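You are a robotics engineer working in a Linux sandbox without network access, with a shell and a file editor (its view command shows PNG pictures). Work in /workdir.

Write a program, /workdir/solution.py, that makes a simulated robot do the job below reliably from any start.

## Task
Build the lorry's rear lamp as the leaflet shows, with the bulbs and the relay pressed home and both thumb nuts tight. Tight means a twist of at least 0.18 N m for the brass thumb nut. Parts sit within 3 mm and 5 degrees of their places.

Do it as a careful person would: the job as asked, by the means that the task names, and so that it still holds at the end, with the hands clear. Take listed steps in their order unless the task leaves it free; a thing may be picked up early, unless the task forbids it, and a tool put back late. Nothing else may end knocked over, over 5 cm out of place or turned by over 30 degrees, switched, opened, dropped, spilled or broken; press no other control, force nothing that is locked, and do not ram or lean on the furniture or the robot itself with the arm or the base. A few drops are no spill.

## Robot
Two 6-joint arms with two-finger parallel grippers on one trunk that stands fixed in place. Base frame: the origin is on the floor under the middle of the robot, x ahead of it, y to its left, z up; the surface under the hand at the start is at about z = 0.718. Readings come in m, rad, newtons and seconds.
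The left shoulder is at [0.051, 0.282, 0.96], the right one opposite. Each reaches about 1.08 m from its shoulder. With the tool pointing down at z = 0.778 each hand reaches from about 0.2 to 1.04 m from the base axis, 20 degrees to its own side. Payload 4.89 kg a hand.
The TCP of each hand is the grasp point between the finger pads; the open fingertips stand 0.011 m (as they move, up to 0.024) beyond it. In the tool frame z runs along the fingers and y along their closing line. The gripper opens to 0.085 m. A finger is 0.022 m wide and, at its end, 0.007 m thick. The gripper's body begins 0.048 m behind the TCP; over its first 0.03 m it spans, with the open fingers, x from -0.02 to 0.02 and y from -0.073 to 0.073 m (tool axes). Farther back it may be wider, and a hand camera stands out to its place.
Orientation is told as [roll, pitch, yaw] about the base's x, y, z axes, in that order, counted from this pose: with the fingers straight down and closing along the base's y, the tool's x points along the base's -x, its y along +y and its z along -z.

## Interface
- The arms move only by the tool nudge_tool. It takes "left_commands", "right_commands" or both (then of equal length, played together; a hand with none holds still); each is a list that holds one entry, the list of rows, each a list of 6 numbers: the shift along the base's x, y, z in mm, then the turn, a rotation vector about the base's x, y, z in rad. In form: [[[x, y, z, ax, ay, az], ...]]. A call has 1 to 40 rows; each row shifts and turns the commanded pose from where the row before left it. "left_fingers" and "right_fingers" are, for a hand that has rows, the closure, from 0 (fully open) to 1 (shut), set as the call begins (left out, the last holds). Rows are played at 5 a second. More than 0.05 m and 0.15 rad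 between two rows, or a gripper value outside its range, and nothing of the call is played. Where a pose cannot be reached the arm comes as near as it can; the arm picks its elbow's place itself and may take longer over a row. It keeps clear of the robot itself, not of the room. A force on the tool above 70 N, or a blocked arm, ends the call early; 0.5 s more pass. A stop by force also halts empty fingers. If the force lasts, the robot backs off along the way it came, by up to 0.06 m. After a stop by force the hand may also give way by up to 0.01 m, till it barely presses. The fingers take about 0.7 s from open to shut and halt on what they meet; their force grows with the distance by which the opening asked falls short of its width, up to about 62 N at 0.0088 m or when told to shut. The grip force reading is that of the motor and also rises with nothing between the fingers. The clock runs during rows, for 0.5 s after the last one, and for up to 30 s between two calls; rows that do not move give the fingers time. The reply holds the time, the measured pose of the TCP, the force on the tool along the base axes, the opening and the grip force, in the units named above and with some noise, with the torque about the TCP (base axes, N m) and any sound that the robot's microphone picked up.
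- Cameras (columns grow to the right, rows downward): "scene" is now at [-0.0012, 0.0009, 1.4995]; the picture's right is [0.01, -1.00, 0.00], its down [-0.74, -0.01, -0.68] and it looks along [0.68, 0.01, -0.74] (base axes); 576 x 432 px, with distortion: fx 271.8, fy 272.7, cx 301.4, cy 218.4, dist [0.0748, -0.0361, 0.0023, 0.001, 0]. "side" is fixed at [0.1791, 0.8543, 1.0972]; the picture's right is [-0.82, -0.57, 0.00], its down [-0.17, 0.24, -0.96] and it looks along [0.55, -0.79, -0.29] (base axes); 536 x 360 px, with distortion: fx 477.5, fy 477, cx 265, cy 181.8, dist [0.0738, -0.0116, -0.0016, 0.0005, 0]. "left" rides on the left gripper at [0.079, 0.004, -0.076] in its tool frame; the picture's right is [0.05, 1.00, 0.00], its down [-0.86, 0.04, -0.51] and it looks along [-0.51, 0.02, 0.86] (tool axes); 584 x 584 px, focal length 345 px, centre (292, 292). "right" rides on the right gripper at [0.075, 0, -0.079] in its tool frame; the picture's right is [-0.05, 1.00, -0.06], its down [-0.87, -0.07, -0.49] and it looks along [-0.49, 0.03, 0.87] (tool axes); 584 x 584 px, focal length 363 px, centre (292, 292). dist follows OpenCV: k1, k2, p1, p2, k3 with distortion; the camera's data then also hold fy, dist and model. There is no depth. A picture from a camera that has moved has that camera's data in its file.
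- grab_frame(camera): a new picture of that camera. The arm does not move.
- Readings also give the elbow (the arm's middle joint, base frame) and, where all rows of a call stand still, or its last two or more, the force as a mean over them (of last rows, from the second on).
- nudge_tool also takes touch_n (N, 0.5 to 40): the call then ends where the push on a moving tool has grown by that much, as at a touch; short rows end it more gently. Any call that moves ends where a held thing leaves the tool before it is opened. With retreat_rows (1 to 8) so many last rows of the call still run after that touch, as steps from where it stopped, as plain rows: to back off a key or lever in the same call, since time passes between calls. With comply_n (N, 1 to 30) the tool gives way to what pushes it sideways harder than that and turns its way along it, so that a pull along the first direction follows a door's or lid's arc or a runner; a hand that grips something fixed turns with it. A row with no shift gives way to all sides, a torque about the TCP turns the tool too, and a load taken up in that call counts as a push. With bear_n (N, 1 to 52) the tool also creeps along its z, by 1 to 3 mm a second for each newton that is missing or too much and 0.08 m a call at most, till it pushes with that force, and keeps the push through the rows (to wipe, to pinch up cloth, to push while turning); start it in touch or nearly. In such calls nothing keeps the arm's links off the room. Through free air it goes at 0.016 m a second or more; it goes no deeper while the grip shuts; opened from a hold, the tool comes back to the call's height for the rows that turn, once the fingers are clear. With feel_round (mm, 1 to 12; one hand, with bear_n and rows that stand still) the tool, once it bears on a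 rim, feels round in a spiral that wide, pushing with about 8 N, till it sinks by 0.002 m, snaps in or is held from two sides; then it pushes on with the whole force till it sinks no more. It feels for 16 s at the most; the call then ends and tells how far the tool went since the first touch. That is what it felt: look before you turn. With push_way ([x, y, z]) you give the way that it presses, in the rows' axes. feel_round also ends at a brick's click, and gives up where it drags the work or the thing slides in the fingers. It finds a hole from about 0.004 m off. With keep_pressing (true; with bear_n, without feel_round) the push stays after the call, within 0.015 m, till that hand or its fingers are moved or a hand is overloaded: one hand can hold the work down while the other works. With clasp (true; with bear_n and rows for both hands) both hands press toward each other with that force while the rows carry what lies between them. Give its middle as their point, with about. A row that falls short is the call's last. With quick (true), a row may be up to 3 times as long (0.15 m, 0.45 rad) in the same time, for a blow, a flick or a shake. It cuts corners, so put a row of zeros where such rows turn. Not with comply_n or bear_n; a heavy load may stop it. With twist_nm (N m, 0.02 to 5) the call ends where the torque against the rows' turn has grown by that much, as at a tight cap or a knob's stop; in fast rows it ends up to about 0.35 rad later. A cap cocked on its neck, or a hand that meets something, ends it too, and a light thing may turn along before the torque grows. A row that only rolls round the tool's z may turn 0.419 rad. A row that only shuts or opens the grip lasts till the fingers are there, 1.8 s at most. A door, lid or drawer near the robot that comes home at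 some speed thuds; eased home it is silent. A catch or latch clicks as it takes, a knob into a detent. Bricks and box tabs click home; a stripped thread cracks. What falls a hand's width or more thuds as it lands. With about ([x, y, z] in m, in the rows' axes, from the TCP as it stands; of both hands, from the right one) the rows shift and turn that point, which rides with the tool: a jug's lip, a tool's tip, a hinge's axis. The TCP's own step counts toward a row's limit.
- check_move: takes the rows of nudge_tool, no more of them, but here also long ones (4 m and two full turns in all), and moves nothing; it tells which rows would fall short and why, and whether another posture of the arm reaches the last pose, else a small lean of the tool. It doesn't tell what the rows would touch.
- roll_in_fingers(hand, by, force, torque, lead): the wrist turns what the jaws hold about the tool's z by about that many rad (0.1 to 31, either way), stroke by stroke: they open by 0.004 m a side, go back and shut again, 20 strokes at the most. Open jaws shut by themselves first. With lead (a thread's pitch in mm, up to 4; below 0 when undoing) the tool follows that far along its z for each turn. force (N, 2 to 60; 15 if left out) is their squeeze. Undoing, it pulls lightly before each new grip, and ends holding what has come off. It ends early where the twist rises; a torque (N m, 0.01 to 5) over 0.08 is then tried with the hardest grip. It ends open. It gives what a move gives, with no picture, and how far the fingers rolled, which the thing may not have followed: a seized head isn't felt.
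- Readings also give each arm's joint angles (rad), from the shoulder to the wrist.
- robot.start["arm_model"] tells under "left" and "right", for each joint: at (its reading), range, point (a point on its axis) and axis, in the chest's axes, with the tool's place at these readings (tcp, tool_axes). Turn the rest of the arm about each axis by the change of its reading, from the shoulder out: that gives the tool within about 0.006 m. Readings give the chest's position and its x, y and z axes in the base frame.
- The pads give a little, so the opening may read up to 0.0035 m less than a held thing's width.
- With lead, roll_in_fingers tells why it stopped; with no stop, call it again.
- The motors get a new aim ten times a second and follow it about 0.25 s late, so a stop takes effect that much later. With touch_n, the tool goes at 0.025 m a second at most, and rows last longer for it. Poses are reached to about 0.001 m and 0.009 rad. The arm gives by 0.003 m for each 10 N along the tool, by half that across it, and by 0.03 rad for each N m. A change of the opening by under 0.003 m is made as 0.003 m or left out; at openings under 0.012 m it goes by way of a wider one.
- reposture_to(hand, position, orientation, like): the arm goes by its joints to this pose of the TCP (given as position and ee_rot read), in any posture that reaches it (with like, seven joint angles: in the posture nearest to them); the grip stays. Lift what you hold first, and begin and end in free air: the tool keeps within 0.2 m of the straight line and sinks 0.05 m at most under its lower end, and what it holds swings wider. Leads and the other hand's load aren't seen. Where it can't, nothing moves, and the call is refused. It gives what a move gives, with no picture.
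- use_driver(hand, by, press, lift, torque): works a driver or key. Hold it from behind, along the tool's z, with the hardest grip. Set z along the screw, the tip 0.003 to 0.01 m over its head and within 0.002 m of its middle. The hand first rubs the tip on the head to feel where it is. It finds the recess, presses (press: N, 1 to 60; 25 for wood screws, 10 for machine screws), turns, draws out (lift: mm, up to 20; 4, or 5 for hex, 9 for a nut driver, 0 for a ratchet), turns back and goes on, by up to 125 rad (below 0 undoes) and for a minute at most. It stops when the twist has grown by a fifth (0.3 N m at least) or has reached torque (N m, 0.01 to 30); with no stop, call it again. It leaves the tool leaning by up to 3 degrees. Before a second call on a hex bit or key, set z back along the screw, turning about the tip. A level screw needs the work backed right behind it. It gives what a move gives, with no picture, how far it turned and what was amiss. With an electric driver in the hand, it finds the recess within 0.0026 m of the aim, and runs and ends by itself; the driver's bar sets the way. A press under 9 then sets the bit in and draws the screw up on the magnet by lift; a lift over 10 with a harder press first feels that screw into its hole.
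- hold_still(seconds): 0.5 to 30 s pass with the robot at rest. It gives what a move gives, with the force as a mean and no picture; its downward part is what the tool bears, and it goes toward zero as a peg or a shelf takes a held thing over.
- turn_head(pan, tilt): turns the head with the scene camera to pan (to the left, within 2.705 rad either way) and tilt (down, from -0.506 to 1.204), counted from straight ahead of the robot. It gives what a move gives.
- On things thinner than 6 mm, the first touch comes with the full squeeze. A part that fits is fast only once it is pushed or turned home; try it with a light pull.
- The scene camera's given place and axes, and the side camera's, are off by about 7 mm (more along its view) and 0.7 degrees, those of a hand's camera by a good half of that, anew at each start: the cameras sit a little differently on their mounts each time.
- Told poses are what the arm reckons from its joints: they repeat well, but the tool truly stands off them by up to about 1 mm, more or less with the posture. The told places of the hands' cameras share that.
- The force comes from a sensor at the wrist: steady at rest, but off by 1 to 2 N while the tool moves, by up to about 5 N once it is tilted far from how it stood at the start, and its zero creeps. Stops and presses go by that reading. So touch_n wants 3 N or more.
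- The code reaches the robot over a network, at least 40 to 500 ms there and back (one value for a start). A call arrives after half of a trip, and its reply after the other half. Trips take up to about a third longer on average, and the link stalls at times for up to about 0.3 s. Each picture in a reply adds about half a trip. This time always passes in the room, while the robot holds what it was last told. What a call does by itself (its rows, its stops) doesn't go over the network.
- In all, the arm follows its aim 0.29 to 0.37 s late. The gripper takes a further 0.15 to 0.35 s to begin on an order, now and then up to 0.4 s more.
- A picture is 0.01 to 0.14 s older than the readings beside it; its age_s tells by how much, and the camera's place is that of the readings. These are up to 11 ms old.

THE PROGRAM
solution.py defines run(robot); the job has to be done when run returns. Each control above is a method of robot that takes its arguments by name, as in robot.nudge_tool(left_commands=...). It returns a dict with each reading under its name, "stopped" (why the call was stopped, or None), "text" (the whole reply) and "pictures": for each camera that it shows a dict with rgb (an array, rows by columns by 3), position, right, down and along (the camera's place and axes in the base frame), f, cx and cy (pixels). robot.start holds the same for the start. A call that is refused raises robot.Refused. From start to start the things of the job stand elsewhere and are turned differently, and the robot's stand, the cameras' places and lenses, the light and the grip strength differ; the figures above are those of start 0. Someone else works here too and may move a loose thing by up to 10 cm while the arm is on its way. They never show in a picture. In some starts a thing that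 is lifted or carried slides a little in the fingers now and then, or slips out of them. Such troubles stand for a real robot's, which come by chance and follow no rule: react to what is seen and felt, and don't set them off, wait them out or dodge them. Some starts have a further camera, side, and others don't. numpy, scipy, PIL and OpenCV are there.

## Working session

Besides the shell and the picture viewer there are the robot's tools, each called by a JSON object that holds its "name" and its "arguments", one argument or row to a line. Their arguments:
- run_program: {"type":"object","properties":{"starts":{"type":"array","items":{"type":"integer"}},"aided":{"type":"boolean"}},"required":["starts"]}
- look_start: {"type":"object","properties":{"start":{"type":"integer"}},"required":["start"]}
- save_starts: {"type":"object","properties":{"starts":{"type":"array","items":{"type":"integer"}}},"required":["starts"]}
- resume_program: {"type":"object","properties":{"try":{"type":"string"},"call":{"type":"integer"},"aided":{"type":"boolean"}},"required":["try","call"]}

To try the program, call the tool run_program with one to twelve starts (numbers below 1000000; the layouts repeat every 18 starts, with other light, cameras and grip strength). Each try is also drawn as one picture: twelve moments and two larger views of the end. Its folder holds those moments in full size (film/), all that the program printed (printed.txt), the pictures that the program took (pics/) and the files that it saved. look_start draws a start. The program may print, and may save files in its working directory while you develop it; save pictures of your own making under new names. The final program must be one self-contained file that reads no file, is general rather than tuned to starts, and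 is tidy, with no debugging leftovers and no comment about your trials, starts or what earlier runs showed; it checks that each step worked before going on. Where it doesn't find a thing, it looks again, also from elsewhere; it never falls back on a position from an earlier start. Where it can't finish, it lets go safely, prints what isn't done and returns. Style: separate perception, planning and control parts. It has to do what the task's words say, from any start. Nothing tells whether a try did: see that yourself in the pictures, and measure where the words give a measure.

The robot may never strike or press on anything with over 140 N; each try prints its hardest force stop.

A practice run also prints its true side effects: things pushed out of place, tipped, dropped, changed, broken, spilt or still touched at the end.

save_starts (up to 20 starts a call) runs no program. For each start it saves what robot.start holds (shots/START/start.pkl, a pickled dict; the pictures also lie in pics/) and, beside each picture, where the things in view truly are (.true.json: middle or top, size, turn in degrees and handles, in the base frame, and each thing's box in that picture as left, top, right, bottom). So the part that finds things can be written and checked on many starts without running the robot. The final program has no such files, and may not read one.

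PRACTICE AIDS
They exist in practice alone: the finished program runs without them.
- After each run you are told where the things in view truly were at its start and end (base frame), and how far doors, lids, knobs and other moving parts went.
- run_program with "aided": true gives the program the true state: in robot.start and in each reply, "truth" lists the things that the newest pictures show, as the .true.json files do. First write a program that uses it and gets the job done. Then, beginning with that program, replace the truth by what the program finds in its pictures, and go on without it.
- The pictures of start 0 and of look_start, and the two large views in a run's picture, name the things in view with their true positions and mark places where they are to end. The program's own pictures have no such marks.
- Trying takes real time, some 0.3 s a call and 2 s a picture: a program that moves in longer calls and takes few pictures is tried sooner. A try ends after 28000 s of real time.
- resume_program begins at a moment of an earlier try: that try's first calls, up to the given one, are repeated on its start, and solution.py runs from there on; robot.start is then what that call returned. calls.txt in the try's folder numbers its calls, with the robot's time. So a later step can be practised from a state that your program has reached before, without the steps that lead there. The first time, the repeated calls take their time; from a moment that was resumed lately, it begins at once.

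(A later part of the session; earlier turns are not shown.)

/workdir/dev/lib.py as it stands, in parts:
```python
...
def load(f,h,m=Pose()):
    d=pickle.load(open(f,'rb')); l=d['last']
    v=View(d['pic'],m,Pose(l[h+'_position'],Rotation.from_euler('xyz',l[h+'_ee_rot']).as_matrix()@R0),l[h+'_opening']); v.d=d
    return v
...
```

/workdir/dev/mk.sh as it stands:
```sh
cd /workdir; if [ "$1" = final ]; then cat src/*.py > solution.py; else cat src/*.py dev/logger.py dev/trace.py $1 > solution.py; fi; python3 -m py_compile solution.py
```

{"name": "run_program", "arguments": {
  "starts": [200,201,202,203,204,205,206,207,208,209,210,211],
  "aided": false
}}

```text
start 200: the program ran to its end; ended at 1477 s after 637 calls; force stops 1, the hardest at 182 N; side effects: none; picture: runs/019_start200/film.png
truly, at the start (base frame, m): lamp reflector middle [0.827, 0.376, 0.725], turned 173.0 degrees; amber lamp lens middle [0.849, -0.431, 0.748], turned -146.0 degrees; lamp reflector middle [0.658, 0.092, 0.725], turned -43.0 degrees; red lamp lens middle [0.758, -0.393, 0.748], turned 86.0 degrees; lamp reflector middle [0.964, 0.226, 0.734], turned -171.0 degrees; white lamp lens middle [0.644, -0.295, 0.744], turned -4.0 degrees; chrome lamp bezel middle [0.931, -0.06, 0.736], turned 81.0 degrees; lamp bulb middle [0.872, 0.14, 0.731], turned 119.0 degrees; lamp bulb middle [0.9, 0.263, 0.731], turned -56.0 degrees; lamp bulb middle [0.817, 0.135, 0.731], turned 170.0 degrees; brass thumb nut middle [0.936, -0.258, 0.728], turned -68.0 degrees; brass thumb nut middle [1.015, -0.355, 0.719], turned -147.0 degrees; flasher relay middle [0.822, -0.262, 0.735], turned -127.0 degrees; rear lamp housing middle [0.78, -0.062, 0.742], turned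 -93.0 degrees; teal bike shorts middle [0.769, -0.633, 0.745], its own corners (two of the hem, then the upper outer ends) [[0.722, -0.621, 0.713], [0.723, -0.739, 0.713], [0.831, -0.758, 0.716], [0.863, -0.61, 0.715]], the middle of its top edge [0.787, -0.711, 0.713], 19% lying open; lamp kit board middle [0.834, -0.064, 0.724], turned -93.0 degrees
truly, at the end (base frame, m): lamp reflector middle [0.794, -0.058, 0.749], turned 110.0 degrees; amber lamp lens middle [0.798, 0.021, 0.764], turned -95.0 degrees; lamp reflector middle [0.791, -0.138, 0.749], turned -26.0 degrees; red lamp lens middle [0.794, -0.058, 0.764], turned 135.0 degrees; lamp reflector middle [0.798, 0.021, 0.749], turned 158.0 degrees; white lamp lens middle [0.79, -0.138, 0.764], turned 42.0 degrees; chrome lamp bezel middle [0.795, -0.059, 0.746], turned 87.0 degrees; lamp bulb middle [0.795, -0.058, 0.76], turned 145.0 degrees; lamp bulb middle [0.798, 0.021, 0.76], turned 42.0 degrees; lamp bulb middle [0.791, -0.138, 0.76], turned 173.0 degrees; brass thumb nut middle [0.801, 0.087, 0.758], turned -74.0 degrees; brass thumb nut middle [0.789, -0.203, 0.758], turned 161.0 degrees; flasher relay middle [0.728, -0.095, 0.754], turned -92.0 degrees; teal bike shorts middle [0.769, -0.633, 0.745], its own corners (two of the hem, then the upper outer ends) [[0.722, -0.621, 0.713], [0.723, -0.739, 0.713], [0.831, -0.758, 0.716], [0.863, -0.61, 0.715]], the middle of its top edge [0.787, -0.711, 0.713], 19% lying open
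truly, parts that move: brown carton left bottom flap turns from 90 (shut) to 0 (open) degrees: 0 at the start, 0 to 0 on the way, 0 at the end; brown carton back wall turns from 90 (shut) to 0 (open) degrees: 178 at the start, 178 to 178 on the way, 178 at the end
The lamp is built.

start 201: the program ran to its end; ended at 1492 s after 566 calls; force stops 0; side effects: none; picture: runs/019_start201/film.png
truly, at the start (base frame, m): lamp reflector middle [0.709, 0.331, 0.727], turned 5.0 degrees; amber lamp lens middle [0.737, -0.388, 0.751], turned 175.0 degrees; lamp reflector middle [0.816, 0.203, 0.736], turned 149.0 degrees; red lamp lens middle [0.585, -0.471, 0.751], turned -80.0 degrees; lamp reflector middle [0.834, 0.332, 0.727], turned 130.0 degrees; white lamp lens middle [0.408, -0.187, 0.742], turned 149.0 degrees; chrome lamp bezel middle [0.847, -0.103, 0.738], turned 77.0 degrees; lamp bulb middle [0.563, 0.025, 0.725], turned -56.0 degrees; lamp bulb middle [0.918, 0.175, 0.728], turned 24.0 degrees; lamp bulb middle [0.655, 0.103, 0.734], turned 72.0 degrees; brass thumb nut middle [0.788, -0.286, 0.731], turned -54.0 degrees; brass thumb nut middle [0.865, -0.33, 0.731], turned 155.0 degrees; flasher relay middle [0.895, -0.47, 0.728], turned 155.0 degrees; rear lamp housing middle [0.686, -0.109, 0.744], turned -93.0 degrees; lamp kit board middle [0.739, -0.112, 0.727], turned -93.0 degrees; teal bike shorts middle [0.669, -0.681, 0.747], its own corners (two of the hem, then the upper outer ends) [[0.622, -0.668, 0.716], [0.622, -0.786, 0.716], [0.73, -0.806, 0.719], [0.764, -0.658, 0.717]], the middle of its top edge [0.687, -0.758, 0.716], 19% lying open
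truly, at the end (base frame, m): lamp reflector middle [0.705, -0.189, 0.752], turned -66.0 degrees; amber lamp lens middle [0.713, -0.03, 0.767], turned -139.0 degrees; lamp reflector middle [0.713, -0.031, 0.752], turned 69.0 degrees; red lamp lens middle [0.709, -0.109, 0.767], turned -15.0 degrees; lamp reflector middle [0.709, -0.11, 0.752], turned 69.0 degrees; white lamp lens middle [0.704, -0.189, 0.767], turned 175.0 degrees; chrome lamp bezel middle [0.709, -0.109, 0.748], turned 87.0 degrees; lamp bulb middle [0.714, -0.031, 0.763], turned -135.0 degrees; lamp bulb middle [0.705, -0.19, 0.763], turned 179.0 degrees; lamp bulb middle [0.709, -0.11, 0.763], turned 177.0 degrees; brass thumb nut middle [0.718, 0.035, 0.761], turned -42.0 degrees; brass thumb nut middle [0.701, -0.256, 0.761], turned -173.0 degrees; flasher relay middle [0.642, -0.146, 0.757], turned -93.0 degrees; teal bike shorts middle [0.669, -0.681, 0.747], its own corners (two of the hem, then the upper outer ends) [[0.622, -0.668, 0.716], [0.622, -0.786, 0.716], [0.73, -0.806, 0.719], [0.764, -0.658, 0.717]], the middle of its top edge [0.687, -0.758, 0.716], 19% lying open
truly, parts that move: brown carton back bottom flap turns from 90 (shut) to 0 (open) degrees: 0 at the start, 0 to 0 on the way, 0 at the end; brown carton back wall turns from 90 (shut) to 0 (open) degrees: 178 at the start, 178 to 178 on the way, 178 at the end
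The lamp is built.

start 202: the program ran to its end; ended at 1591 s after 565 calls; force stops 0; side effects: none; picture: runs/019_start202/film.png
truly, at the start (base frame, m): lamp reflector middle [0.821, 0.34, 0.738], turned 155.0 degrees; amber lamp lens middle [0.731, -0.199, 0.753], turned -114.0 degrees; lamp reflector middle [0.843, 0.498, 0.729], turned -28.0 degrees; red lamp lens middle [0.857, -0.354, 0.75], turned -16.0 degrees; lamp reflector middle [0.954, 0.434, 0.735], turned -59.0 degrees; white lamp lens middle [0.62, -0.056, 0.744], turned -149.0 degrees; chrome lamp bezel middle [0.917, 0.066, 0.74], turned -93.0 degrees; lamp bulb middle [0.663, 0.464, 0.727], turned 95.0 degrees; lamp bulb middle [0.778, 0.243, 0.736], turned -63.0 degrees; lamp bulb middle [0.716, 0.236, 0.736], turned 15.0 degrees; brass thumb nut middle [1.07, -0.26, 0.724], turned -129.0 degrees; brass thumb nut middle [0.844, -0.183, 0.732], turned -82.0 degrees; flasher relay middle [0.939, -0.355, 0.73], turned -172.0 degrees; teal bike shorts middle [0.828, -0.533, 0.749], its own corners (two of the hem, then the upper outer ends) [[0.78, -0.526, 0.718], [0.794, -0.644, 0.718], [0.903, -0.65, 0.721], [0.919, -0.499, 0.719]], the middle of its top edge [0.855, -0.608, 0.718], 19% lying open; rear lamp housing middle [0.775, 0.036, 0.746], turned -86.0 degrees
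truly, at the end (base frame, m): lamp reflector middle [0.797, 0.038, 0.753], turned 19.0 degrees; amber lamp lens middle [0.791, 0.116, 0.768], turned -83.0 degrees; lamp reflector middle [0.791, 0.116, 0.753], turned -82.0 degrees; red lamp lens middle [0.797, 0.038, 0.768], turned 87.0 degrees; lamp reflector middle [0.803, -0.04, 0.753], turned -152.0 degrees; white lamp lens middle [0.802, -0.04, 0.768], turned -108.0 degrees; chrome lamp bezel middle [0.796, 0.038, 0.75], turned -86.0 degrees; lamp bulb middle [0.791, 0.115, 0.764], turned 143.0 degrees; lamp bulb middle [0.802, -0.04, 0.764], turned 152.0 degrees; lamp bulb middle [0.797, 0.038, 0.764], turned 155.0 degrees; brass thumb nut middle [0.787, 0.18, 0.762], turned 15.0 degrees; brass thumb nut middle [0.806, -0.105, 0.762], turned -164.0 degrees; flasher relay middle [0.735, -0.006, 0.758], turned -86.0 degrees
truly, parts that move: brown carton left bottom flap turns from 90 (shut) to 0 (open) degrees: 0 at the start, 0 to 0 on the way, 0 at the end; brown carton back top flap turns from 90 (shut) to 0 (open) degrees: 0 at the start, 0 to 0 on the way, 0 at the end
The lamp is built.

start 203: the program ran to its end; ended at 1323 s after 568 calls; force stops 0; side effects: none; picture: runs/019_start203/film.png
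truly, at the start (base frame, m): lamp reflector middle [0.67, 0.367, 0.732], turned 37.0 degrees; amber lamp lens middle [0.809, -0.353, 0.75], turned -140.0 degrees; lamp reflector middle [0.934, 0.221, 0.736], turned -178.0 degrees; red lamp lens middle [0.645, -0.327, 0.75], turned 20.0 degrees; lamp reflector middle [0.779, 0.448, 0.727], turned -95.0 degrees; white lamp lens middle [0.623, -0.209, 0.747], turned -92.0 degrees; chrome lamp bezel middle [0.916, -0.028, 0.738], turned 105.0 degrees; lamp bulb middle [0.696, 0.231, 0.734], turned -176.0 degrees; lamp bulb middle [0.848, 0.179, 0.734], turned -54.0 degrees; lamp bulb middle [0.795, 0.332, 0.734], turned 140.0 degrees; brass thumb nut middle [0.975, -0.348, 0.721], turned -179.0 degrees; brass thumb nut middle [0.903, -0.384, 0.73], turned 134.0 degrees; flasher relay middle [0.888, -0.442, 0.728], turned 43.0 degrees; teal bike shorts middle [0.721, -0.581, 0.747], its own corners (two of the hem, then the upper outer ends) [[0.674, -0.566, 0.715], [0.67, -0.685, 0.715], [0.777, -0.707, 0.719], [0.815, -0.56, 0.717]], the middle of its top edge [0.736, -0.659, 0.715], 19% lying open; rear lamp housing middle [0.753, -0.01, 0.744], turned -95.0 degrees; lamp kit board middle [0.806, -0.015, 0.726], turned -95.0 degrees
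truly, at the end (base frame, m): lamp reflector middle [0.771, -0.09, 0.751], turned -24.0 degrees; amber lamp lens middle [0.784, 0.066, 0.766], turned -104.0 degrees; lamp reflector middle [0.783, 0.066, 0.751], turned 143.0 degrees; red lamp lens middle [0.776, -0.012, 0.766], turned 64.0 degrees; lamp reflector middle [0.777, -0.012, 0.751], turned -169.0 degrees; white lamp lens middle [0.77, -0.09, 0.766], turned -26.0 degrees; chrome lamp bezel middle [0.778, -0.013, 0.748], turned 85.0 degrees; lamp bulb middle [0.771, -0.09, 0.762], turned 143.0 degrees; lamp bulb middle [0.777, -0.012, 0.762], turned 38.0 degrees; lamp bulb middle [0.784, 0.066, 0.762], turned 150.0 degrees; brass thumb nut middle [0.789, 0.131, 0.76], turned 155.0 degrees; brass thumb nut middle [0.765, -0.155, 0.76], turned 127.0 degrees; flasher relay middle [0.709, -0.046, 0.756], turned -95.0 degrees; teal bike shorts middle [0.721, -0.581, 0.747], its own corners (two of the hem, then the upper outer ends) [[0.674, -0.566, 0.715], [0.67, -0.685, 0.715], [0.777, -0.707, 0.719], [0.815, -0.56, 0.717]], the middle of its top edge [0.736, -0.659, 0.715], 19% lying open
truly, parts that move: brown carton back bottom flap turns from 90 (shut) to 0 (open) degrees: 0 at the start, 0 to 0 on the way, 0 at the end
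The lamp is built.

start 204: the program ran to its end; ended at 1347 s after 541 calls; force stops 0; side effects: none; picture: runs/019_start204/film.png
truly, at the start (base frame, m): lamp reflector middle [0.408, 0.238, 0.728], turned -95.0 degrees; amber lamp lens middle [0.649, -0.099, 0.751], turned -114.0 degrees; lamp reflector middle [0.852, 0.562, 0.728], turned -103.0 degrees; red lamp lens middle [0.926, -0.158, 0.742], turned -73.0 degrees; lamp reflector middle [0.821, 0.341, 0.736], turned 138.0 degrees; white lamp lens middle [0.635, -0.192, 0.751], turned -179.0 degrees; chrome lamp bezel middle [0.798, 0.158, 0.738], turned 105.0 degrees; lamp bulb middle [0.904, 0.387, 0.726], turned -147.0 degrees; lamp bulb middle [0.534, 0.43, 0.726], turned -142.0 degrees; lamp bulb middle [0.662, 0.5, 0.734], turned -159.0 degrees; brass thumb nut middle [0.776, -0.093, 0.731], turned 130.0 degrees; brass thumb nut middle [0.715, -0.13, 0.731], turned 5.0 degrees; flasher relay middle [0.836, -0.245, 0.729], turned -149.0 degrees; rear lamp housing middle [0.658, 0.154, 0.744], turned -91.0 degrees; lamp kit board middle [0.71, 0.153, 0.727], turned -91.0 degrees; teal bike shorts middle [0.66, -0.417, 0.748], its own corners (two of the hem, then the upper outer ends) [[0.613, -0.406, 0.717], [0.616, -0.524, 0.717], [0.725, -0.54, 0.72], [0.753, -0.391, 0.718]], the middle of its top edge [0.68, -0.494, 0.717], 19% lying open
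truly, at the end (base frame, m): lamp reflector middle [0.683, 0.231, 0.752], turned -111.0 degrees; amber lamp lens middle [0.683, 0.23, 0.766], turned -113.0 degrees; lamp reflector middle [0.679, 0.078, 0.752], turned 132.0 degrees; red lamp lens middle [0.681, 0.155, 0.766], turned -87.0 degrees; lamp reflector middle [0.681, 0.154, 0.752], turned 93.0 degrees; white lamp lens middle [0.679, 0.079, 0.766], turned -138.0 degrees; chrome lamp bezel middle [0.681, 0.155, 0.748], turned 89.0 degrees; lamp bulb middle [0.682, 0.154, 0.762], turned 134.0 degrees; lamp bulb middle [0.68, 0.078, 0.762], turned -170.0 degrees; lamp bulb middle [0.683, 0.23, 0.762], turned 162.0 degrees; brass thumb nut middle [0.678, 0.015, 0.76], turned 43.0 degrees; brass thumb nut middle [0.685, 0.293, 0.76], turned -62.0 degrees; flasher relay middle [0.618, 0.117, 0.756], turned -91.0 degrees; teal bike shorts middle [0.66, -0.417, 0.748], its own corners (two of the hem, then the upper outer ends) [[0.613, -0.406, 0.717], [0.616, -0.524, 0.717], [0.725, -0.54, 0.72], [0.753, -0.391, 0.718]], the middle of its top edge [0.68, -0.494, 0.717], 19% lying open; folded orange bike shorts middle [0.487, -0.739, 0.739], turned 0.0 degrees; folded black bike shorts middle [0.49, -0.758, 0.723], turned -2.0 degrees
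truly, parts that move: brown carton back bottom flap turns from 90 (shut) to 0 (open) degrees: 0 at the start, 0 to 0 on the way, 0 at the end
The lamp is built.

start 205: the program ran to its end; ended at 1937 s after 767 calls; force stops 0; side effects: none; picture: runs/019_start205/film.png
truly, at the start (base frame, m): lamp reflector middle [0.665, 0.425, 0.73], turned 94.0 degrees; amber lamp lens middle [0.627, -0.394, 0.752], turned 62.0 degrees; lamp reflector middle [0.529, 0.196, 0.73], turned 144.0 degrees; red lamp lens middle [0.779, -0.408, 0.751], turned -81.0 degrees; lamp reflector middle [0.756, 0.444, 0.73], turned -140.0 degrees; white lamp lens middle [0.608, -0.216, 0.754], turned 11.0 degrees; chrome lamp bezel middle [0.846, -0.019, 0.741], turned 109.0 degrees; lamp bulb middle [0.8, 0.303, 0.737], turned -7.0 degrees; lamp bulb middle [0.662, 0.189, 0.737], turned 176.0 degrees; lamp bulb middle [0.882, 0.407, 0.728], turned -39.0 degrees; brass thumb nut middle [0.963, -0.405, 0.725], turned -9.0 degrees; brass thumb nut middle [0.852, -0.183, 0.734], turned -159.0 degrees; flasher relay middle [0.924, -0.267, 0.731], turned 120.0 degrees; rear lamp housing middle [0.691, -0.001, 0.747], turned -92.0 degrees; lamp kit board middle [0.744, -0.002, 0.73], turned -92.0 degrees
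truly, at the end (base frame, m): lamp reflector middle [0.712, -0.082, 0.755], turned 19.0 degrees; amber lamp lens middle [0.717, 0.076, 0.77], turned 174.0 degrees; lamp reflector middle [0.718, 0.076, 0.755], turned 127.0 degrees; red lamp lens middle [0.714, -0.002, 0.77], turned -71.0 degrees; lamp reflector middle [0.715, -0.003, 0.755], turned 155.0 degrees; white lamp lens middle [0.711, -0.081, 0.77], turned 41.0 degrees; chrome lamp bezel middle [0.714, -0.002, 0.762], turned 88.0 degrees; lamp bulb middle [0.718, 0.076, 0.766], turned 31.0 degrees; lamp bulb middle [0.715, -0.003, 0.766], turned 146.0 degrees; lamp bulb middle [0.713, -0.082, 0.766], turned 54.0 degrees; brass thumb nut middle [0.72, 0.141, 0.764], turned 39.0 degrees; brass thumb nut middle [0.476, -0.158, 0.725], turned 124.0 degrees; flasher relay middle [0.924, -0.267, 0.731], turned 120.0 degrees; teal bike shorts middle [0.686, -0.572, 0.75], its own corners (two of the hem, then the upper outer ends) [[0.639, -0.56, 0.719], [0.641, -0.678, 0.719], [0.75, -0.696, 0.722], [0.78, -0.547, 0.72]], the middle of its top edge [0.705, -0.649, 0.719], 19% lying open
truly, parts that move: brown carton back bottom flap turns from 90 (shut) to 0 (open) degrees: 0 at the start, 0 to 0 on the way, 0 at the end
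Stopped: a thumb nut did not get to its seat: it would not go in.
Not done: right thumb nut, relay.

start 206: the program ran to its end; ended at 1602 s after 606 calls; force stops 0; side effects: none; picture: runs/019_start206/film.png
truly, at the start (base frame, m): lamp reflector middle [0.832, 0.185, 0.735], turned 142.0 degrees; amber lamp lens middle [0.476, -0.484, 0.741], turned -131.0 degrees; lamp reflector middle [0.94, 0.125, 0.735], turned 61.0 degrees; red lamp lens middle [0.638, -0.327, 0.749], turned 22.0 degrees; lamp reflector middle [0.69, 0.12, 0.735], turned -18.0 degrees; white lamp lens middle [0.74, -0.498, 0.749], turned 10.0 degrees; chrome lamp bezel middle [0.886, -0.148, 0.737], turned -97.0 degrees; lamp bulb middle [0.834, 0.299, 0.725], turned 0.0 degrees; lamp bulb middle [0.669, 0.179, 0.727], turned 147.0 degrees; lamp bulb middle [0.634, -0.068, 0.725], turned -43.0 degrees; brass thumb nut middle [0.885, -0.517, 0.73], turned -115.0 degrees; brass thumb nut middle [0.803, -0.355, 0.73], turned 166.0 degrees; flasher relay middle [0.812, -0.403, 0.736], turned 128.0 degrees; rear lamp housing middle [0.738, -0.13, 0.743], turned -97.0 degrees; lamp kit board middle [0.789, -0.136, 0.726], turned -97.0 degrees
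truly, at the end (base frame, m): lamp reflector middle [0.767, -0.053, 0.75], turned 103.0 degrees; amber lamp lens middle [0.766, -0.053, 0.765], turned -73.0 degrees; lamp reflector middle [0.761, -0.129, 0.75], turned 96.0 degrees; red lamp lens middle [0.761, -0.129, 0.765], turned 67.0 degrees; lamp reflector middle [0.755, -0.205, 0.75], turned 45.0 degrees; white lamp lens middle [0.754, -0.205, 0.765], turned 71.0 degrees; chrome lamp bezel middle [0.761, -0.128, 0.747], turned -95.0 degrees; lamp bulb middle [0.767, -0.053, 0.761], turned -31.0 degrees; lamp bulb middle [0.755, -0.205, 0.761], turned 178.0 degrees; lamp bulb middle [0.761, -0.129, 0.761], turned -73.0 degrees; brass thumb nut middle [0.773, 0.009, 0.758], turned 9.0 degrees; brass thumb nut middle [0.75, -0.268, 0.758], turned -29.0 degrees; flasher relay middle [0.695, -0.162, 0.755], turned -95.0 degrees; teal bike shorts middle [0.682, -0.698, 0.747], its own corners (two of the hem, then the upper outer ends) [[0.636, -0.682, 0.715], [0.627, -0.8, 0.715], [0.734, -0.827, 0.719], [0.777, -0.682, 0.717]], the middle of its top edge [0.694, -0.777, 0.716], 19% lying open
truly, parts that move: brown carton left bottom flap turns from 90 (shut) to 0 (open) degrees: 0 at the start, 0 to 0 on the way, 0 at the end; brown carton back bottom flap turns from 90 (shut) to 0 (open) degrees: 0 at the start, 0 to 0 on the way, 0 at the end
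The lamp is built.

start 207: the program ran to its end; ended at 1532 s after 593 calls; force stops 0; side effects: none; picture: runs/019_start207/film.png
truly, at the start (base frame, m): lamp reflector middle [0.609, 0.426, 0.739], turned -22.0 degrees; amber lamp lens middle [0.74, -0.121, 0.754], turned -124.0 degrees; lamp reflector middle [0.563, 0.246, 0.736], turned 100.0 degrees; red lamp lens middle [0.773, -0.281, 0.754], turned 4.0 degrees; lamp reflector middle [0.792, 0.447, 0.739], turned -58.0 degrees; white lamp lens middle [0.628, -0.151, 0.754], turned -16.0 degrees; chrome lamp bezel middle [0.856, 0.123, 0.741], turned 89.0 degrees; lamp bulb middle [0.745, 0.342, 0.752], turned -78.0 degrees; lamp bulb middle [0.661, 0.53, 0.728], turned 80.0 degrees; lamp bulb middle [0.804, 0.327, 0.737], turned -147.0 degrees; brass thumb nut middle [1.069, -0.205, 0.725], turned -57.0 degrees; brass thumb nut middle [0.864, -0.106, 0.734], turned 116.0 degrees; flasher relay middle [0.902, -0.199, 0.74], turned -118.0 degrees; rear lamp housing middle [0.692, 0.085, 0.747], turned -83.0 degrees; lamp kit board middle [0.745, 0.092, 0.73], turned -83.0 degrees
truly, at the end (base frame, m): lamp reflector middle [0.716, 0.089, 0.755], turned -83.0 degrees; amber lamp lens middle [0.707, 0.167, 0.77], turned -123.0 degrees; lamp reflector middle [0.725, 0.01, 0.755], turned 50.0 degrees; red lamp lens middle [0.716, 0.089, 0.77], turned 69.0 degrees; lamp reflector middle [0.707, 0.167, 0.755], turned -100.0 degrees; white lamp lens middle [0.725, 0.009, 0.77], turned 29.0 degrees; chrome lamp bezel middle [0.716, 0.088, 0.751], turned 96.0 degrees; lamp bulb middle [0.726, 0.01, 0.766], turned -91.0 degrees; lamp bulb middle [0.707, 0.167, 0.766],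 turned 28.0 degrees; lamp bulb middle [0.716, 0.089, 0.766], turned 165.0 degrees; brass thumb nut middle [0.699, 0.232, 0.763], turned -29.0 degrees; brass thumb nut middle [0.733, -0.055, 0.763], turned 172.0 degrees; flasher relay middle [0.656, 0.042, 0.759], turned -83.0 degrees; teal bike shorts middle [0.776, -0.48, 0.75], its own corners (two of the hem, then the upper outer ends) [[0.727, -0.475, 0.719], [0.747, -0.592, 0.719], [0.857, -0.592, 0.722], [0.864, -0.441, 0.72]], the middle of its top edge [0.806, -0.553, 0.719], 19% lying open
truly, parts that move: brown carton back wall turns from 90 (shut) to 0 (open) degrees: 178 at the start, 178 to 178 on the way, 178 at the end
The lamp is built.

start 208: the program ran to its end; ended at 1483 s after 538 calls; force stops 0; side effects: none; picture: runs/019_start208/film.png
truly, at the start (base frame, m): lamp reflector middle [0.838, 0.418, 0.727], turned 87.0 degrees; amber lamp lens middle [0.838, -0.223, 0.75], turned 66.0 degrees; lamp reflector middle [0.665, 0.27, 0.735], turned -34.0 degrees; red lamp lens middle [0.652, -0.341, 0.75], turned -177.0 degrees; lamp reflector middle [0.904, 0.359, 0.735], turned -77.0 degrees; white lamp lens middle [0.587, -0.171, 0.746], turned -74.0 degrees; chrome lamp bezel middle [0.861, -0.022, 0.737], turned -76.0 degrees; lamp bulb middle [0.853, 0.278, 0.733], turned 104.0 degrees; lamp bulb middle [0.747, 0.348, 0.733], turned 72.0 degrees; lamp bulb middle [0.915, 0.231, 0.733], turned -27.0 degrees; brass thumb nut middle [0.783, -0.381, 0.73], turned -143.0 degrees; brass thumb nut middle [1.001, -0.34, 0.721], turned 61.0 degrees; flasher relay middle [0.754, -0.204, 0.736], turned 133.0 degrees; rear lamp housing middle [0.719, -0.012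, 0.743], turned -93.0 degrees; lamp kit board middle [0.772, -0.015, 0.726], turned -93.0 degrees
truly, at the end (base frame, m): lamp reflector middle [0.742, -0.013, 0.751], turned 24.0 degrees; amber lamp lens middle [0.747, 0.066, 0.766], turned 90.0 degrees; lamp reflector middle [0.738, -0.092, 0.751], turned -53.0 degrees; red lamp lens middle [0.742, -0.013, 0.766], turned -134.0 degrees; lamp reflector middle [0.747, 0.066, 0.751], turned -125.0 degrees; white lamp lens middle [0.737, -0.091, 0.766], turned -6.0 degrees; chrome lamp bezel middle [0.743, -0.013, 0.747], turned -93.0 degrees; lamp bulb middle [0.738, -0.092, 0.762], turned 148.0 degrees; lamp bulb middle [0.747, 0.065, 0.762], turned 145.0 degrees; lamp bulb middle [0.743, -0.013, 0.762], turned 40.0 degrees; brass thumb nut middle [0.734, -0.157, 0.759], turned 151.0 degrees; brass thumb nut middle [0.751, 0.13, 0.759], turned 35.0 degrees; flasher relay middle [0.676, -0.049, 0.756], turned -94.0 degrees; teal bike shorts middle [0.7, -0.583, 0.747], its own corners (two of the hem, then the upper outer ends) [[0.653, -0.57, 0.715], [0.652, -0.689, 0.715], [0.76, -0.709, 0.718], [0.794, -0.561, 0.717]], the middle of its top edge [0.717, -0.661, 0.715], 19% lying open
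truly, parts that move: brown carton back wall turns from 90 (shut) to 0 (open) degrees: 178 at the start, 178 to 178 on the way, 178 at the end
The lamp is built.

start 209: the program ran to its end; ended at 1467 s after 574 calls; force stops 0; side effects: none; picture: runs/019_start209/film.png
truly, at the start (base frame, m): lamp reflector middle [0.655, 0.136, 0.729], turned -16.0 degrees; amber lamp lens middle [0.779, -0.413, 0.752], turned -83.0 degrees; lamp reflector middle [0.842, 0.24, 0.738], turned -27.0 degrees; red lamp lens middle [0.962, -0.391, 0.748], turned -153.0 degrees; lamp reflector middle [1.042, 0.195, 0.729], turned 167.0 degrees; white lamp lens middle [0.634, -0.208, 0.743], turned 107.0 degrees; chrome lamp bezel middle [0.943, -0.089, 0.739], turned -105.0 degrees; lamp bulb middle [0.866, 0.357, 0.727], turned -3.0 degrees; lamp bulb middle [0.799, 0.368, 0.727], turned 52.0 degrees; lamp bulb middle [0.878, 0.13, 0.736], turned -39.0 degrees; brass thumb nut middle [0.909, -0.315, 0.732], turned -80.0 degrees; brass thumb nut middle [0.823, -0.35, 0.732], turned -150.0 degrees; flasher relay middle [0.853, -0.414, 0.739], turned -120.0 degrees; teal bike shorts middle [0.739, -0.625, 0.75], its own corners (two of the hem, then the upper outer ends) [[0.692, -0.61, 0.718], [0.686, -0.728, 0.718], [0.793, -0.753, 0.721], [0.834, -0.607, 0.72]], the middle of its top edge [0.752, -0.703, 0.718], 19% lying open; rear lamp housing middle [0.786, -0.056, 0.745], turned -96.0 degrees; lamp kit board middle [0.836, -0.061, 0.729], turned -96.0 degrees
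truly, at the end (base frame, m): lamp reflector middle [0.809, -0.057, 0.753], turned -60.0 degrees; amber lamp lens middle [0.817, 0.018, 0.767], turned -42.0 degrees; lamp reflector middle [0.817, 0.017, 0.753], turned -147.0 degrees; red lamp lens middle [0.809, -0.057, 0.767], turned -102.0 degrees; lamp reflector middle [0.801, -0.132, 0.753], turned 142.0 degrees; white lamp lens middle [0.801, -0.131, 0.767], turned 142.0 degrees; chrome lamp bezel middle [0.81, -0.057, 0.749], turned -96.0 degrees; lamp bulb middle [0.809, -0.058, 0.763], turned 145.0 degrees; lamp bulb middle [0.817, 0.017, 0.763], turned 30.0 degrees; lamp bulb middle [0.802, -0.132, 0.763], turned 151.0 degrees; brass thumb nut middle [0.824, 0.078, 0.76], turned -33.0 degrees; brass thumb nut middle [0.795, -0.194, 0.76], turned -98.0 degrees; flasher relay middle [0.744, -0.088, 0.757], turned -96.0 degrees; teal bike shorts middle [0.739, -0.625, 0.75], its own corners (two of the hem, then the upper outer ends) [[0.692, -0.61, 0.718], [0.686, -0.728, 0.718], [0.793, -0.753, 0.721], [0.834, -0.607, 0.72]], the middle of its top edge [0.752, -0.703, 0.718], 19% lying open
truly, parts that move: brown carton left bottom flap turns from 90 (shut) to 0 (open) degrees: 0 at the start, 0 to 0 on the way, 0 at the end; brown carton back bottom flap turns from 90 (shut) to 0 (open) degrees: 0 at the start, 0 to 0 on the way, 0 at the end
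The lamp is built.

start 210: the program ran to its end; ended at 1435 s after 547 calls; force stops 0; side effects: none; picture: runs/019_start210/film.png
truly, at the start (base frame, m): lamp reflector middle [0.729, 0.411, 0.726], turned 57.0 degrees; amber lamp lens middle [0.534, -0.223, 0.74], turned 106.0 degrees; lamp reflector middle [0.701, 0.282, 0.734], turned -33.0 degrees; red lamp lens middle [0.84, -0.449, 0.74], turned 65.0 degrees; lamp reflector middle [0.839, 0.212, 0.734], turned 161.0 degrees; white lamp lens middle [0.618, -0.374, 0.749], turned -81.0 degrees; chrome lamp bezel middle [0.869, -0.054, 0.736], turned -74.0 degrees; lamp bulb middle [0.637, 0.217, 0.732], turned -54.0 degrees; lamp bulb middle [0.602, 0.093, 0.724], turned 34.0 degrees; lamp bulb middle [0.797, 0.148, 0.732], turned -125.0 degrees; brass thumb nut middle [0.804, -0.327, 0.729], turned -52.0 degrees; brass thumb nut middle [0.847, -0.303, 0.729], turned 131.0 degrees; flasher relay middle [0.815, -0.229, 0.735], turned -119.0 degrees; rear lamp housing middle [0.709, -0.034, 0.742], turned -92.0 degrees; lamp kit board middle [0.76, -0.035, 0.725], turned -92.0 degrees
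truly, at the end (base frame, m): lamp reflector middle [0.734, 0.041, 0.75], turned 5.0 degrees; amber lamp lens middle [0.734, 0.041, 0.764], turned 132.0 degrees; lamp reflector middle [0.731, -0.035, 0.75], turned -138.0 degrees; red lamp lens middle [0.731, -0.034, 0.764], turned 132.0 degrees; lamp reflector middle [0.729, -0.111, 0.75], turned 88.0 degrees; white lamp lens middle [0.728, -0.11, 0.764], turned -25.0 degrees; chrome lamp bezel middle [0.732, -0.035, 0.746], turned -92.0 degrees; lamp bulb middle [0.735, 0.041, 0.76], turned 26.0 degrees; lamp bulb middle [0.729, -0.111, 0.76], turned 85.0 degrees; lamp bulb middle [0.732, -0.035, 0.76], turned 38.0 degrees; brass thumb nut middle [0.727, -0.174, 0.758], turned 112.0 degrees; brass thumb nut middle [0.737, 0.104, 0.758], turned -169.0 degrees; flasher relay middle [0.668, -0.071, 0.754], turned -92.0 degrees; teal bike shorts middle [0.702, -0.605, 0.746], its own corners (two of the hem, then the upper outer ends) [[0.655, -0.593, 0.715], [0.656, -0.711, 0.715], [0.765, -0.729, 0.718], [0.796, -0.58, 0.716]], the middle of its top edge [0.721, -0.682, 0.715], 19% lying open
truly, parts that move: brown carton left wall turns from 90 (shut) to 0 (open) degrees: 2 at the start, 2 to 2 on the way, 2 at the end; brown carton back bottom flap turns from 90 (shut) to 0 (open) degrees: 0 at the start, 0 to 0 on the way, 0 at the end
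The lamp is built.

start 211: the program ran to its end; ended at 1539 s after 635 calls; force stops 0; side effects: none; picture: runs/019_start211/film.png
truly, at the start (base frame, m): lamp reflector middle [0.704, 0.313, 0.733], turned 136.0 degrees; amber lamp lens middle [0.832, -0.288, 0.748], turned 57.0 degrees; lamp reflector middle [0.948, 0.428, 0.724], turned -17.0 degrees; red lamp lens middle [0.658, -0.333, 0.748], turned 45.0 degrees; lamp reflector middle [0.968, 0.235, 0.732], turned -50.0 degrees; white lamp lens middle [0.711, -0.254, 0.748], turned -101.0 degrees; chrome lamp bezel middle [0.895, -0.044, 0.735], turned 97.0 degrees; lamp bulb middle [0.787, 0.393, 0.722], turned -127.0 degrees; lamp bulb middle [0.622, 0.214, 0.722], turned 45.0 degrees; lamp bulb middle [0.87, 0.312, 0.731], turned -106.0 degrees; brass thumb nut middle [0.93, -0.407, 0.728], turned 22.0 degrees; brass thumb nut middle [0.98, -0.313, 0.719], turned 102.0 degrees; flasher relay middle [0.809, -0.463, 0.725], turned 59.0 degrees; rear lamp housing middle [0.745, -0.018, 0.741], turned -93.0 degrees; lamp kit board middle [0.799, -0.02, 0.724], turned -93.0 degrees
truly, at the end (base frame, m): lamp reflector middle [0.773, 0.061, 0.749], turned 19.0 degrees; amber lamp lens middle [0.773, 0.06, 0.764], turned 87.0 degrees; lamp reflector middle [0.768, -0.019, 0.749], turned -69.0 degrees; red lamp lens middle [0.768, -0.019, 0.764], turned 88.0 degrees; lamp reflector middle [0.765, -0.098, 0.749], turned -108.0 degrees; white lamp lens middle [0.765, -0.098, 0.764], turned -63.0 degrees; chrome lamp bezel middle [0.769, -0.019, 0.745], turned 87.0 degrees; lamp bulb middle [0.769, -0.019, 0.76], turned 144.0 degrees; lamp bulb middle [0.765, -0.099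, 0.76], turned 85.0 degrees; lamp bulb middle [0.773, 0.061, 0.76], turned 148.0 degrees; brass thumb nut middle [0.762, -0.164, 0.758], turned -9.0 degrees; brass thumb nut middle [0.776, 0.127, 0.758], turned 93.0 degrees; flasher relay middle [0.701, -0.055, 0.754], turned -92.0 degrees; teal bike shorts middle [0.732, -0.589, 0.744], its own corners (two of the hem, then the upper outer ends) [[0.685, -0.576, 0.712], [0.685, -0.695, 0.712], [0.794, -0.714, 0.716], [0.826, -0.566, 0.714]], the middle of its top edge [0.75, -0.666, 0.713], 19% lying open
truly, parts that move: brown carton back bottom flap turns from 90 (shut) to 0 (open) degrees: 0 at the start, 0 to 0 on the way, 0 at the end
The lamp is built.
```

```bash
cd /workdir; ls runs/019_start200 runs/019_start200/film; head -3 runs/019_start200/calls.txt; grep -v 'nudge_tool$\|grab_frame' runs/019_start200/calls.txt | cut -c1-150 | head -20; ls runs/019_start200/pics | wc -l; ls runs/019_start200/pics | sed -n 100,106p; cat runs/019_start200/pics/$(ls runs/019_start200/pics | grep json | sed -n 60p)
```

```text
runs/019_start200:
calls.txt
film
film.png
pics
printed.txt
solution.py

runs/019_start200/film:
00_0s.png
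01_38s.png
02_89s.png
03_156s.png
04_216s.png
05_301s.png
06_472s.png
07_658s.png
08_819s.png
09_1052s.png
10_1322s.png
11_1477s.png
1 2.4 s nudge_tool
2 4.9 s nudge_tool
3 4.9 s grab_frame
485 926.5 s roll_in_fingers
488 991.0 s roll_in_fingers
491 1051.6 s roll_in_fingers
494 1065.5 s roll_in_fingers
532 1182.3 s roll_in_fingers
534 1245.8 s roll_in_fingers
538 1306.3 s roll_in_fingers
542 1322.1 s roll_in_fingers
278
124_left.png
126_left.json
126_left.png
132_left.json
132_left.png
148_left.json
148_left.png
{"position": [0.8917, 0.3965, 0.8996], "right": [0.9954, 0.0653, -0.0695], "down": [0.0952, -0.6325, 0.7687], "along": [0.0063, -0.7717, -0.6359], "f": 370.9, "cx": 292.0, "cy": 292.0, "age_s": 0.055}
```

View /workdir/runs/019_start205/film.png

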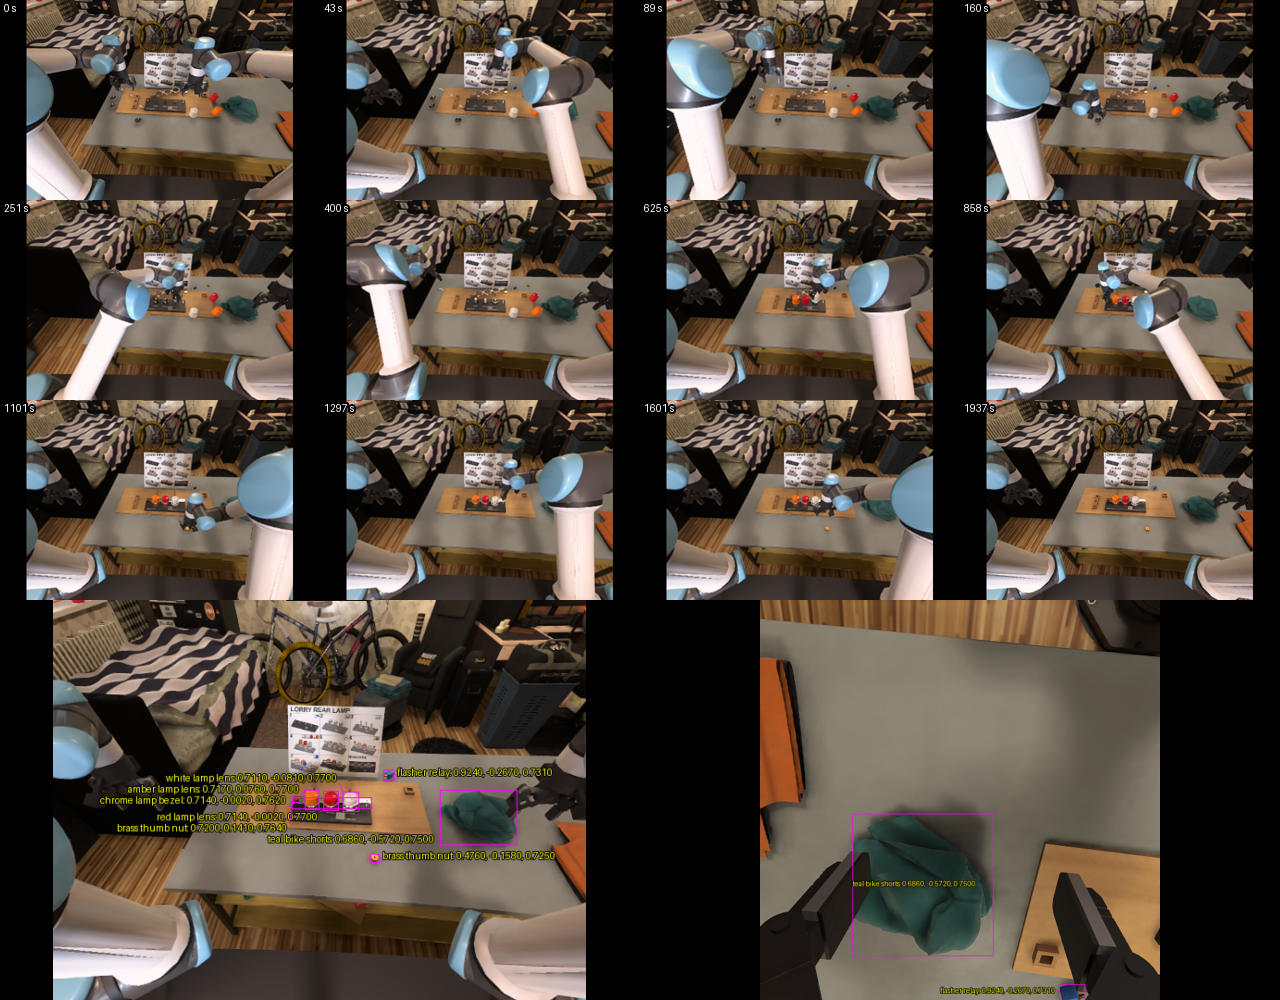

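```bash
cd /workdir && grep roll runs/019_start205/calls.txt; cat > dev/pl.py <<'EOF'
import sys,glob,json,numpy as np
r,lo,hi=sys.argv[1],int(sys.argv[2]),int(sys.argv[3]); out=[]
for f in sorted(glob.glob(f'/workdir/runs/{r}/pics/*.json')):
    n=f.split('/')[-1].split('_'); 
    if lo<=int(n[0])<=hi and 'true' not in f:
        d=json.load(open(f)); p=np.array(d['position']); a=np.array(d['along'])-0.25*np.array(d['down']); q=p+a*(0.74-p[2])/a[2]
        out.append('%s%s(%.2f,%.2f;%.2f)'%(n[0],n[1][0],q[0],q[1],p[2]))
print(' '.join(out))
EOF
python3 dev/pl.py 019_start205 330 470; echo; python3 dev/pl.py 019_start200 80 485
```

```text
437 858.1 s roll_in_fingers
439 929.6 s roll_in_fingers
443 945.7 s roll_in_fingers
341l(0.67,-0.06;0.91) 343l(0.67,-0.00;1.01) 346r(0.63,-0.40;0.95) 348r(0.64,-0.39;0.96) 351r(0.61,-0.35;0.91) 368r(0.70,0.05;0.90) 371r(0.66,-0.00;1.01) 373r(0.78,-0.41;0.95) 375r(0.79,-0.40;0.96) 378r(0.76,-0.46;0.91) 391r(0.69,-0.07;0.93) 393r(0.66,-0.00;1.01) 395r(0.61,-0.22;0.95) 397r(0.62,-0.21;0.97) 400r(0.56,-0.24;0.90) 417r(0.69,-0.12;0.92) 419r(0.66,-0.00;1.01) 421r(0.83,-0.01;0.98) 423r(0.86,-0.01;0.99) 426r(0.84,-0.07;0.87) 449r(0.69,-0.04;0.89) 452r(0.66,-0.00;1.01) 454r(0.95,-0.39;0.90) 456r(0.96,-0.40;0.90) 461r(0.90,-0.41;0.84)

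081l(0.58,0.01;1.02) 083l(0.61,0.20;1.02) 086l(0.63,0.37;1.02) 088l(0.83,0.36;1.01) 090l(0.81,0.18;1.01) 093l(1.00,0.22;1.00) 095l(1.01,0.36;0.99) 098l(0.75,-0.06;1.00) 101l(0.95,0.22;0.91) 103l(0.97,0.22;0.95) 107l(0.93,0.22;0.85) 120l(0.78,0.03;0.87) 122l(0.75,-0.06;0.99) 124l(0.81,0.37;0.90) 126l(0.83,0.37;0.92) 132l(0.78,0.36;0.86) 148l(0.78,-0.04;0.88) 151l(0.75,-0.06;1.00) 153l(0.64,0.08;0.90) 155l(0.66,0.09;0.92) 162r(0.60,0.06;0.86) 177r(0.75,-0.19;0.89) 179r(0.75,-0.06;1.01) 183l(0.89,0.28;0.90) 185l(0.90,0.26;0.92) 190l(0.86,0.25;0.79) 207l(0.78,-0.05;0.94) 209l(0.75,-0.06;1.00) 226l(0.78,0.01;0.91) 228l(0.75,-0.06;1.00) 231l(0.88,0.12;0.90) 233l(0.89,0.14;0.92) 235l(0.81,0.13;0.87) 250l(0.59,0.19;0.89) 252l(0.59,0.16;0.91) 258l(0.51,0.15;0.89) 273l(0.81,-0.08;0.85) 275l(0.75,-0.06;1.00) 295l(0.77,-0.06;0.91) 297l(0.75,-0.06;1.00) 299l(0.81,0.15;0.90) 301l(0.83,0.15;0.92) 307l(0.79,0.17;0.87) 320l(0.57,0.19;0.89) 322l(0.59,0.17;0.91) 324l(0.54,0.10;0.89) 347l(0.75,-0.06;1.00) 351r(0.56,-0.09;0.91) 353r(0.58,-0.11;0.91) 355r(0.49,-0.18;0.89) 369r(0.76,-0.15;0.85) 371r(0.74,-0.06;1.01) 388r(0.73,-0.15;0.91) 390r(0.74,-0.06;1.01) 392r(0.85,-0.43;0.96) 395r(0.86,-0.42;0.96) 398r(0.78,-0.41;0.90) 410r(0.75,-0.01;0.92) 413r(0.75,-0.06;1.01) 415r(0.76,-0.39;0.96) 417r(0.77,-0.38;0.96) 422r(0.69,-0.38;0.90) 438r(0.75,-0.10;0.92) 440r(0.74,-0.06;1.01) 442r(0.64,-0.29;0.95) 444r(0.65,-0.29;0.96) 449r(0.57,-0.28;0.89) 463r(0.75,-0.18;0.92) 465r(0.74,-0.06;1.01) 467r(0.92,-0.05;0.98) 469r(0.94,-0.05;0.98) 471r(0.90,-0.11;0.83)
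```

```bash
cd /workdir && python3 - <<'EOF'
import cv2,numpy as np
P='/workdir/runs/019_start205/pics/'
cv2.imwrite('/workdir/pics/m.png',np.hstack([cv2.imread(P+n+'_right.png')[:440] for n in ('449','452')]))
EOF
sh dev/mk.sh
```

```text
(no output)
```

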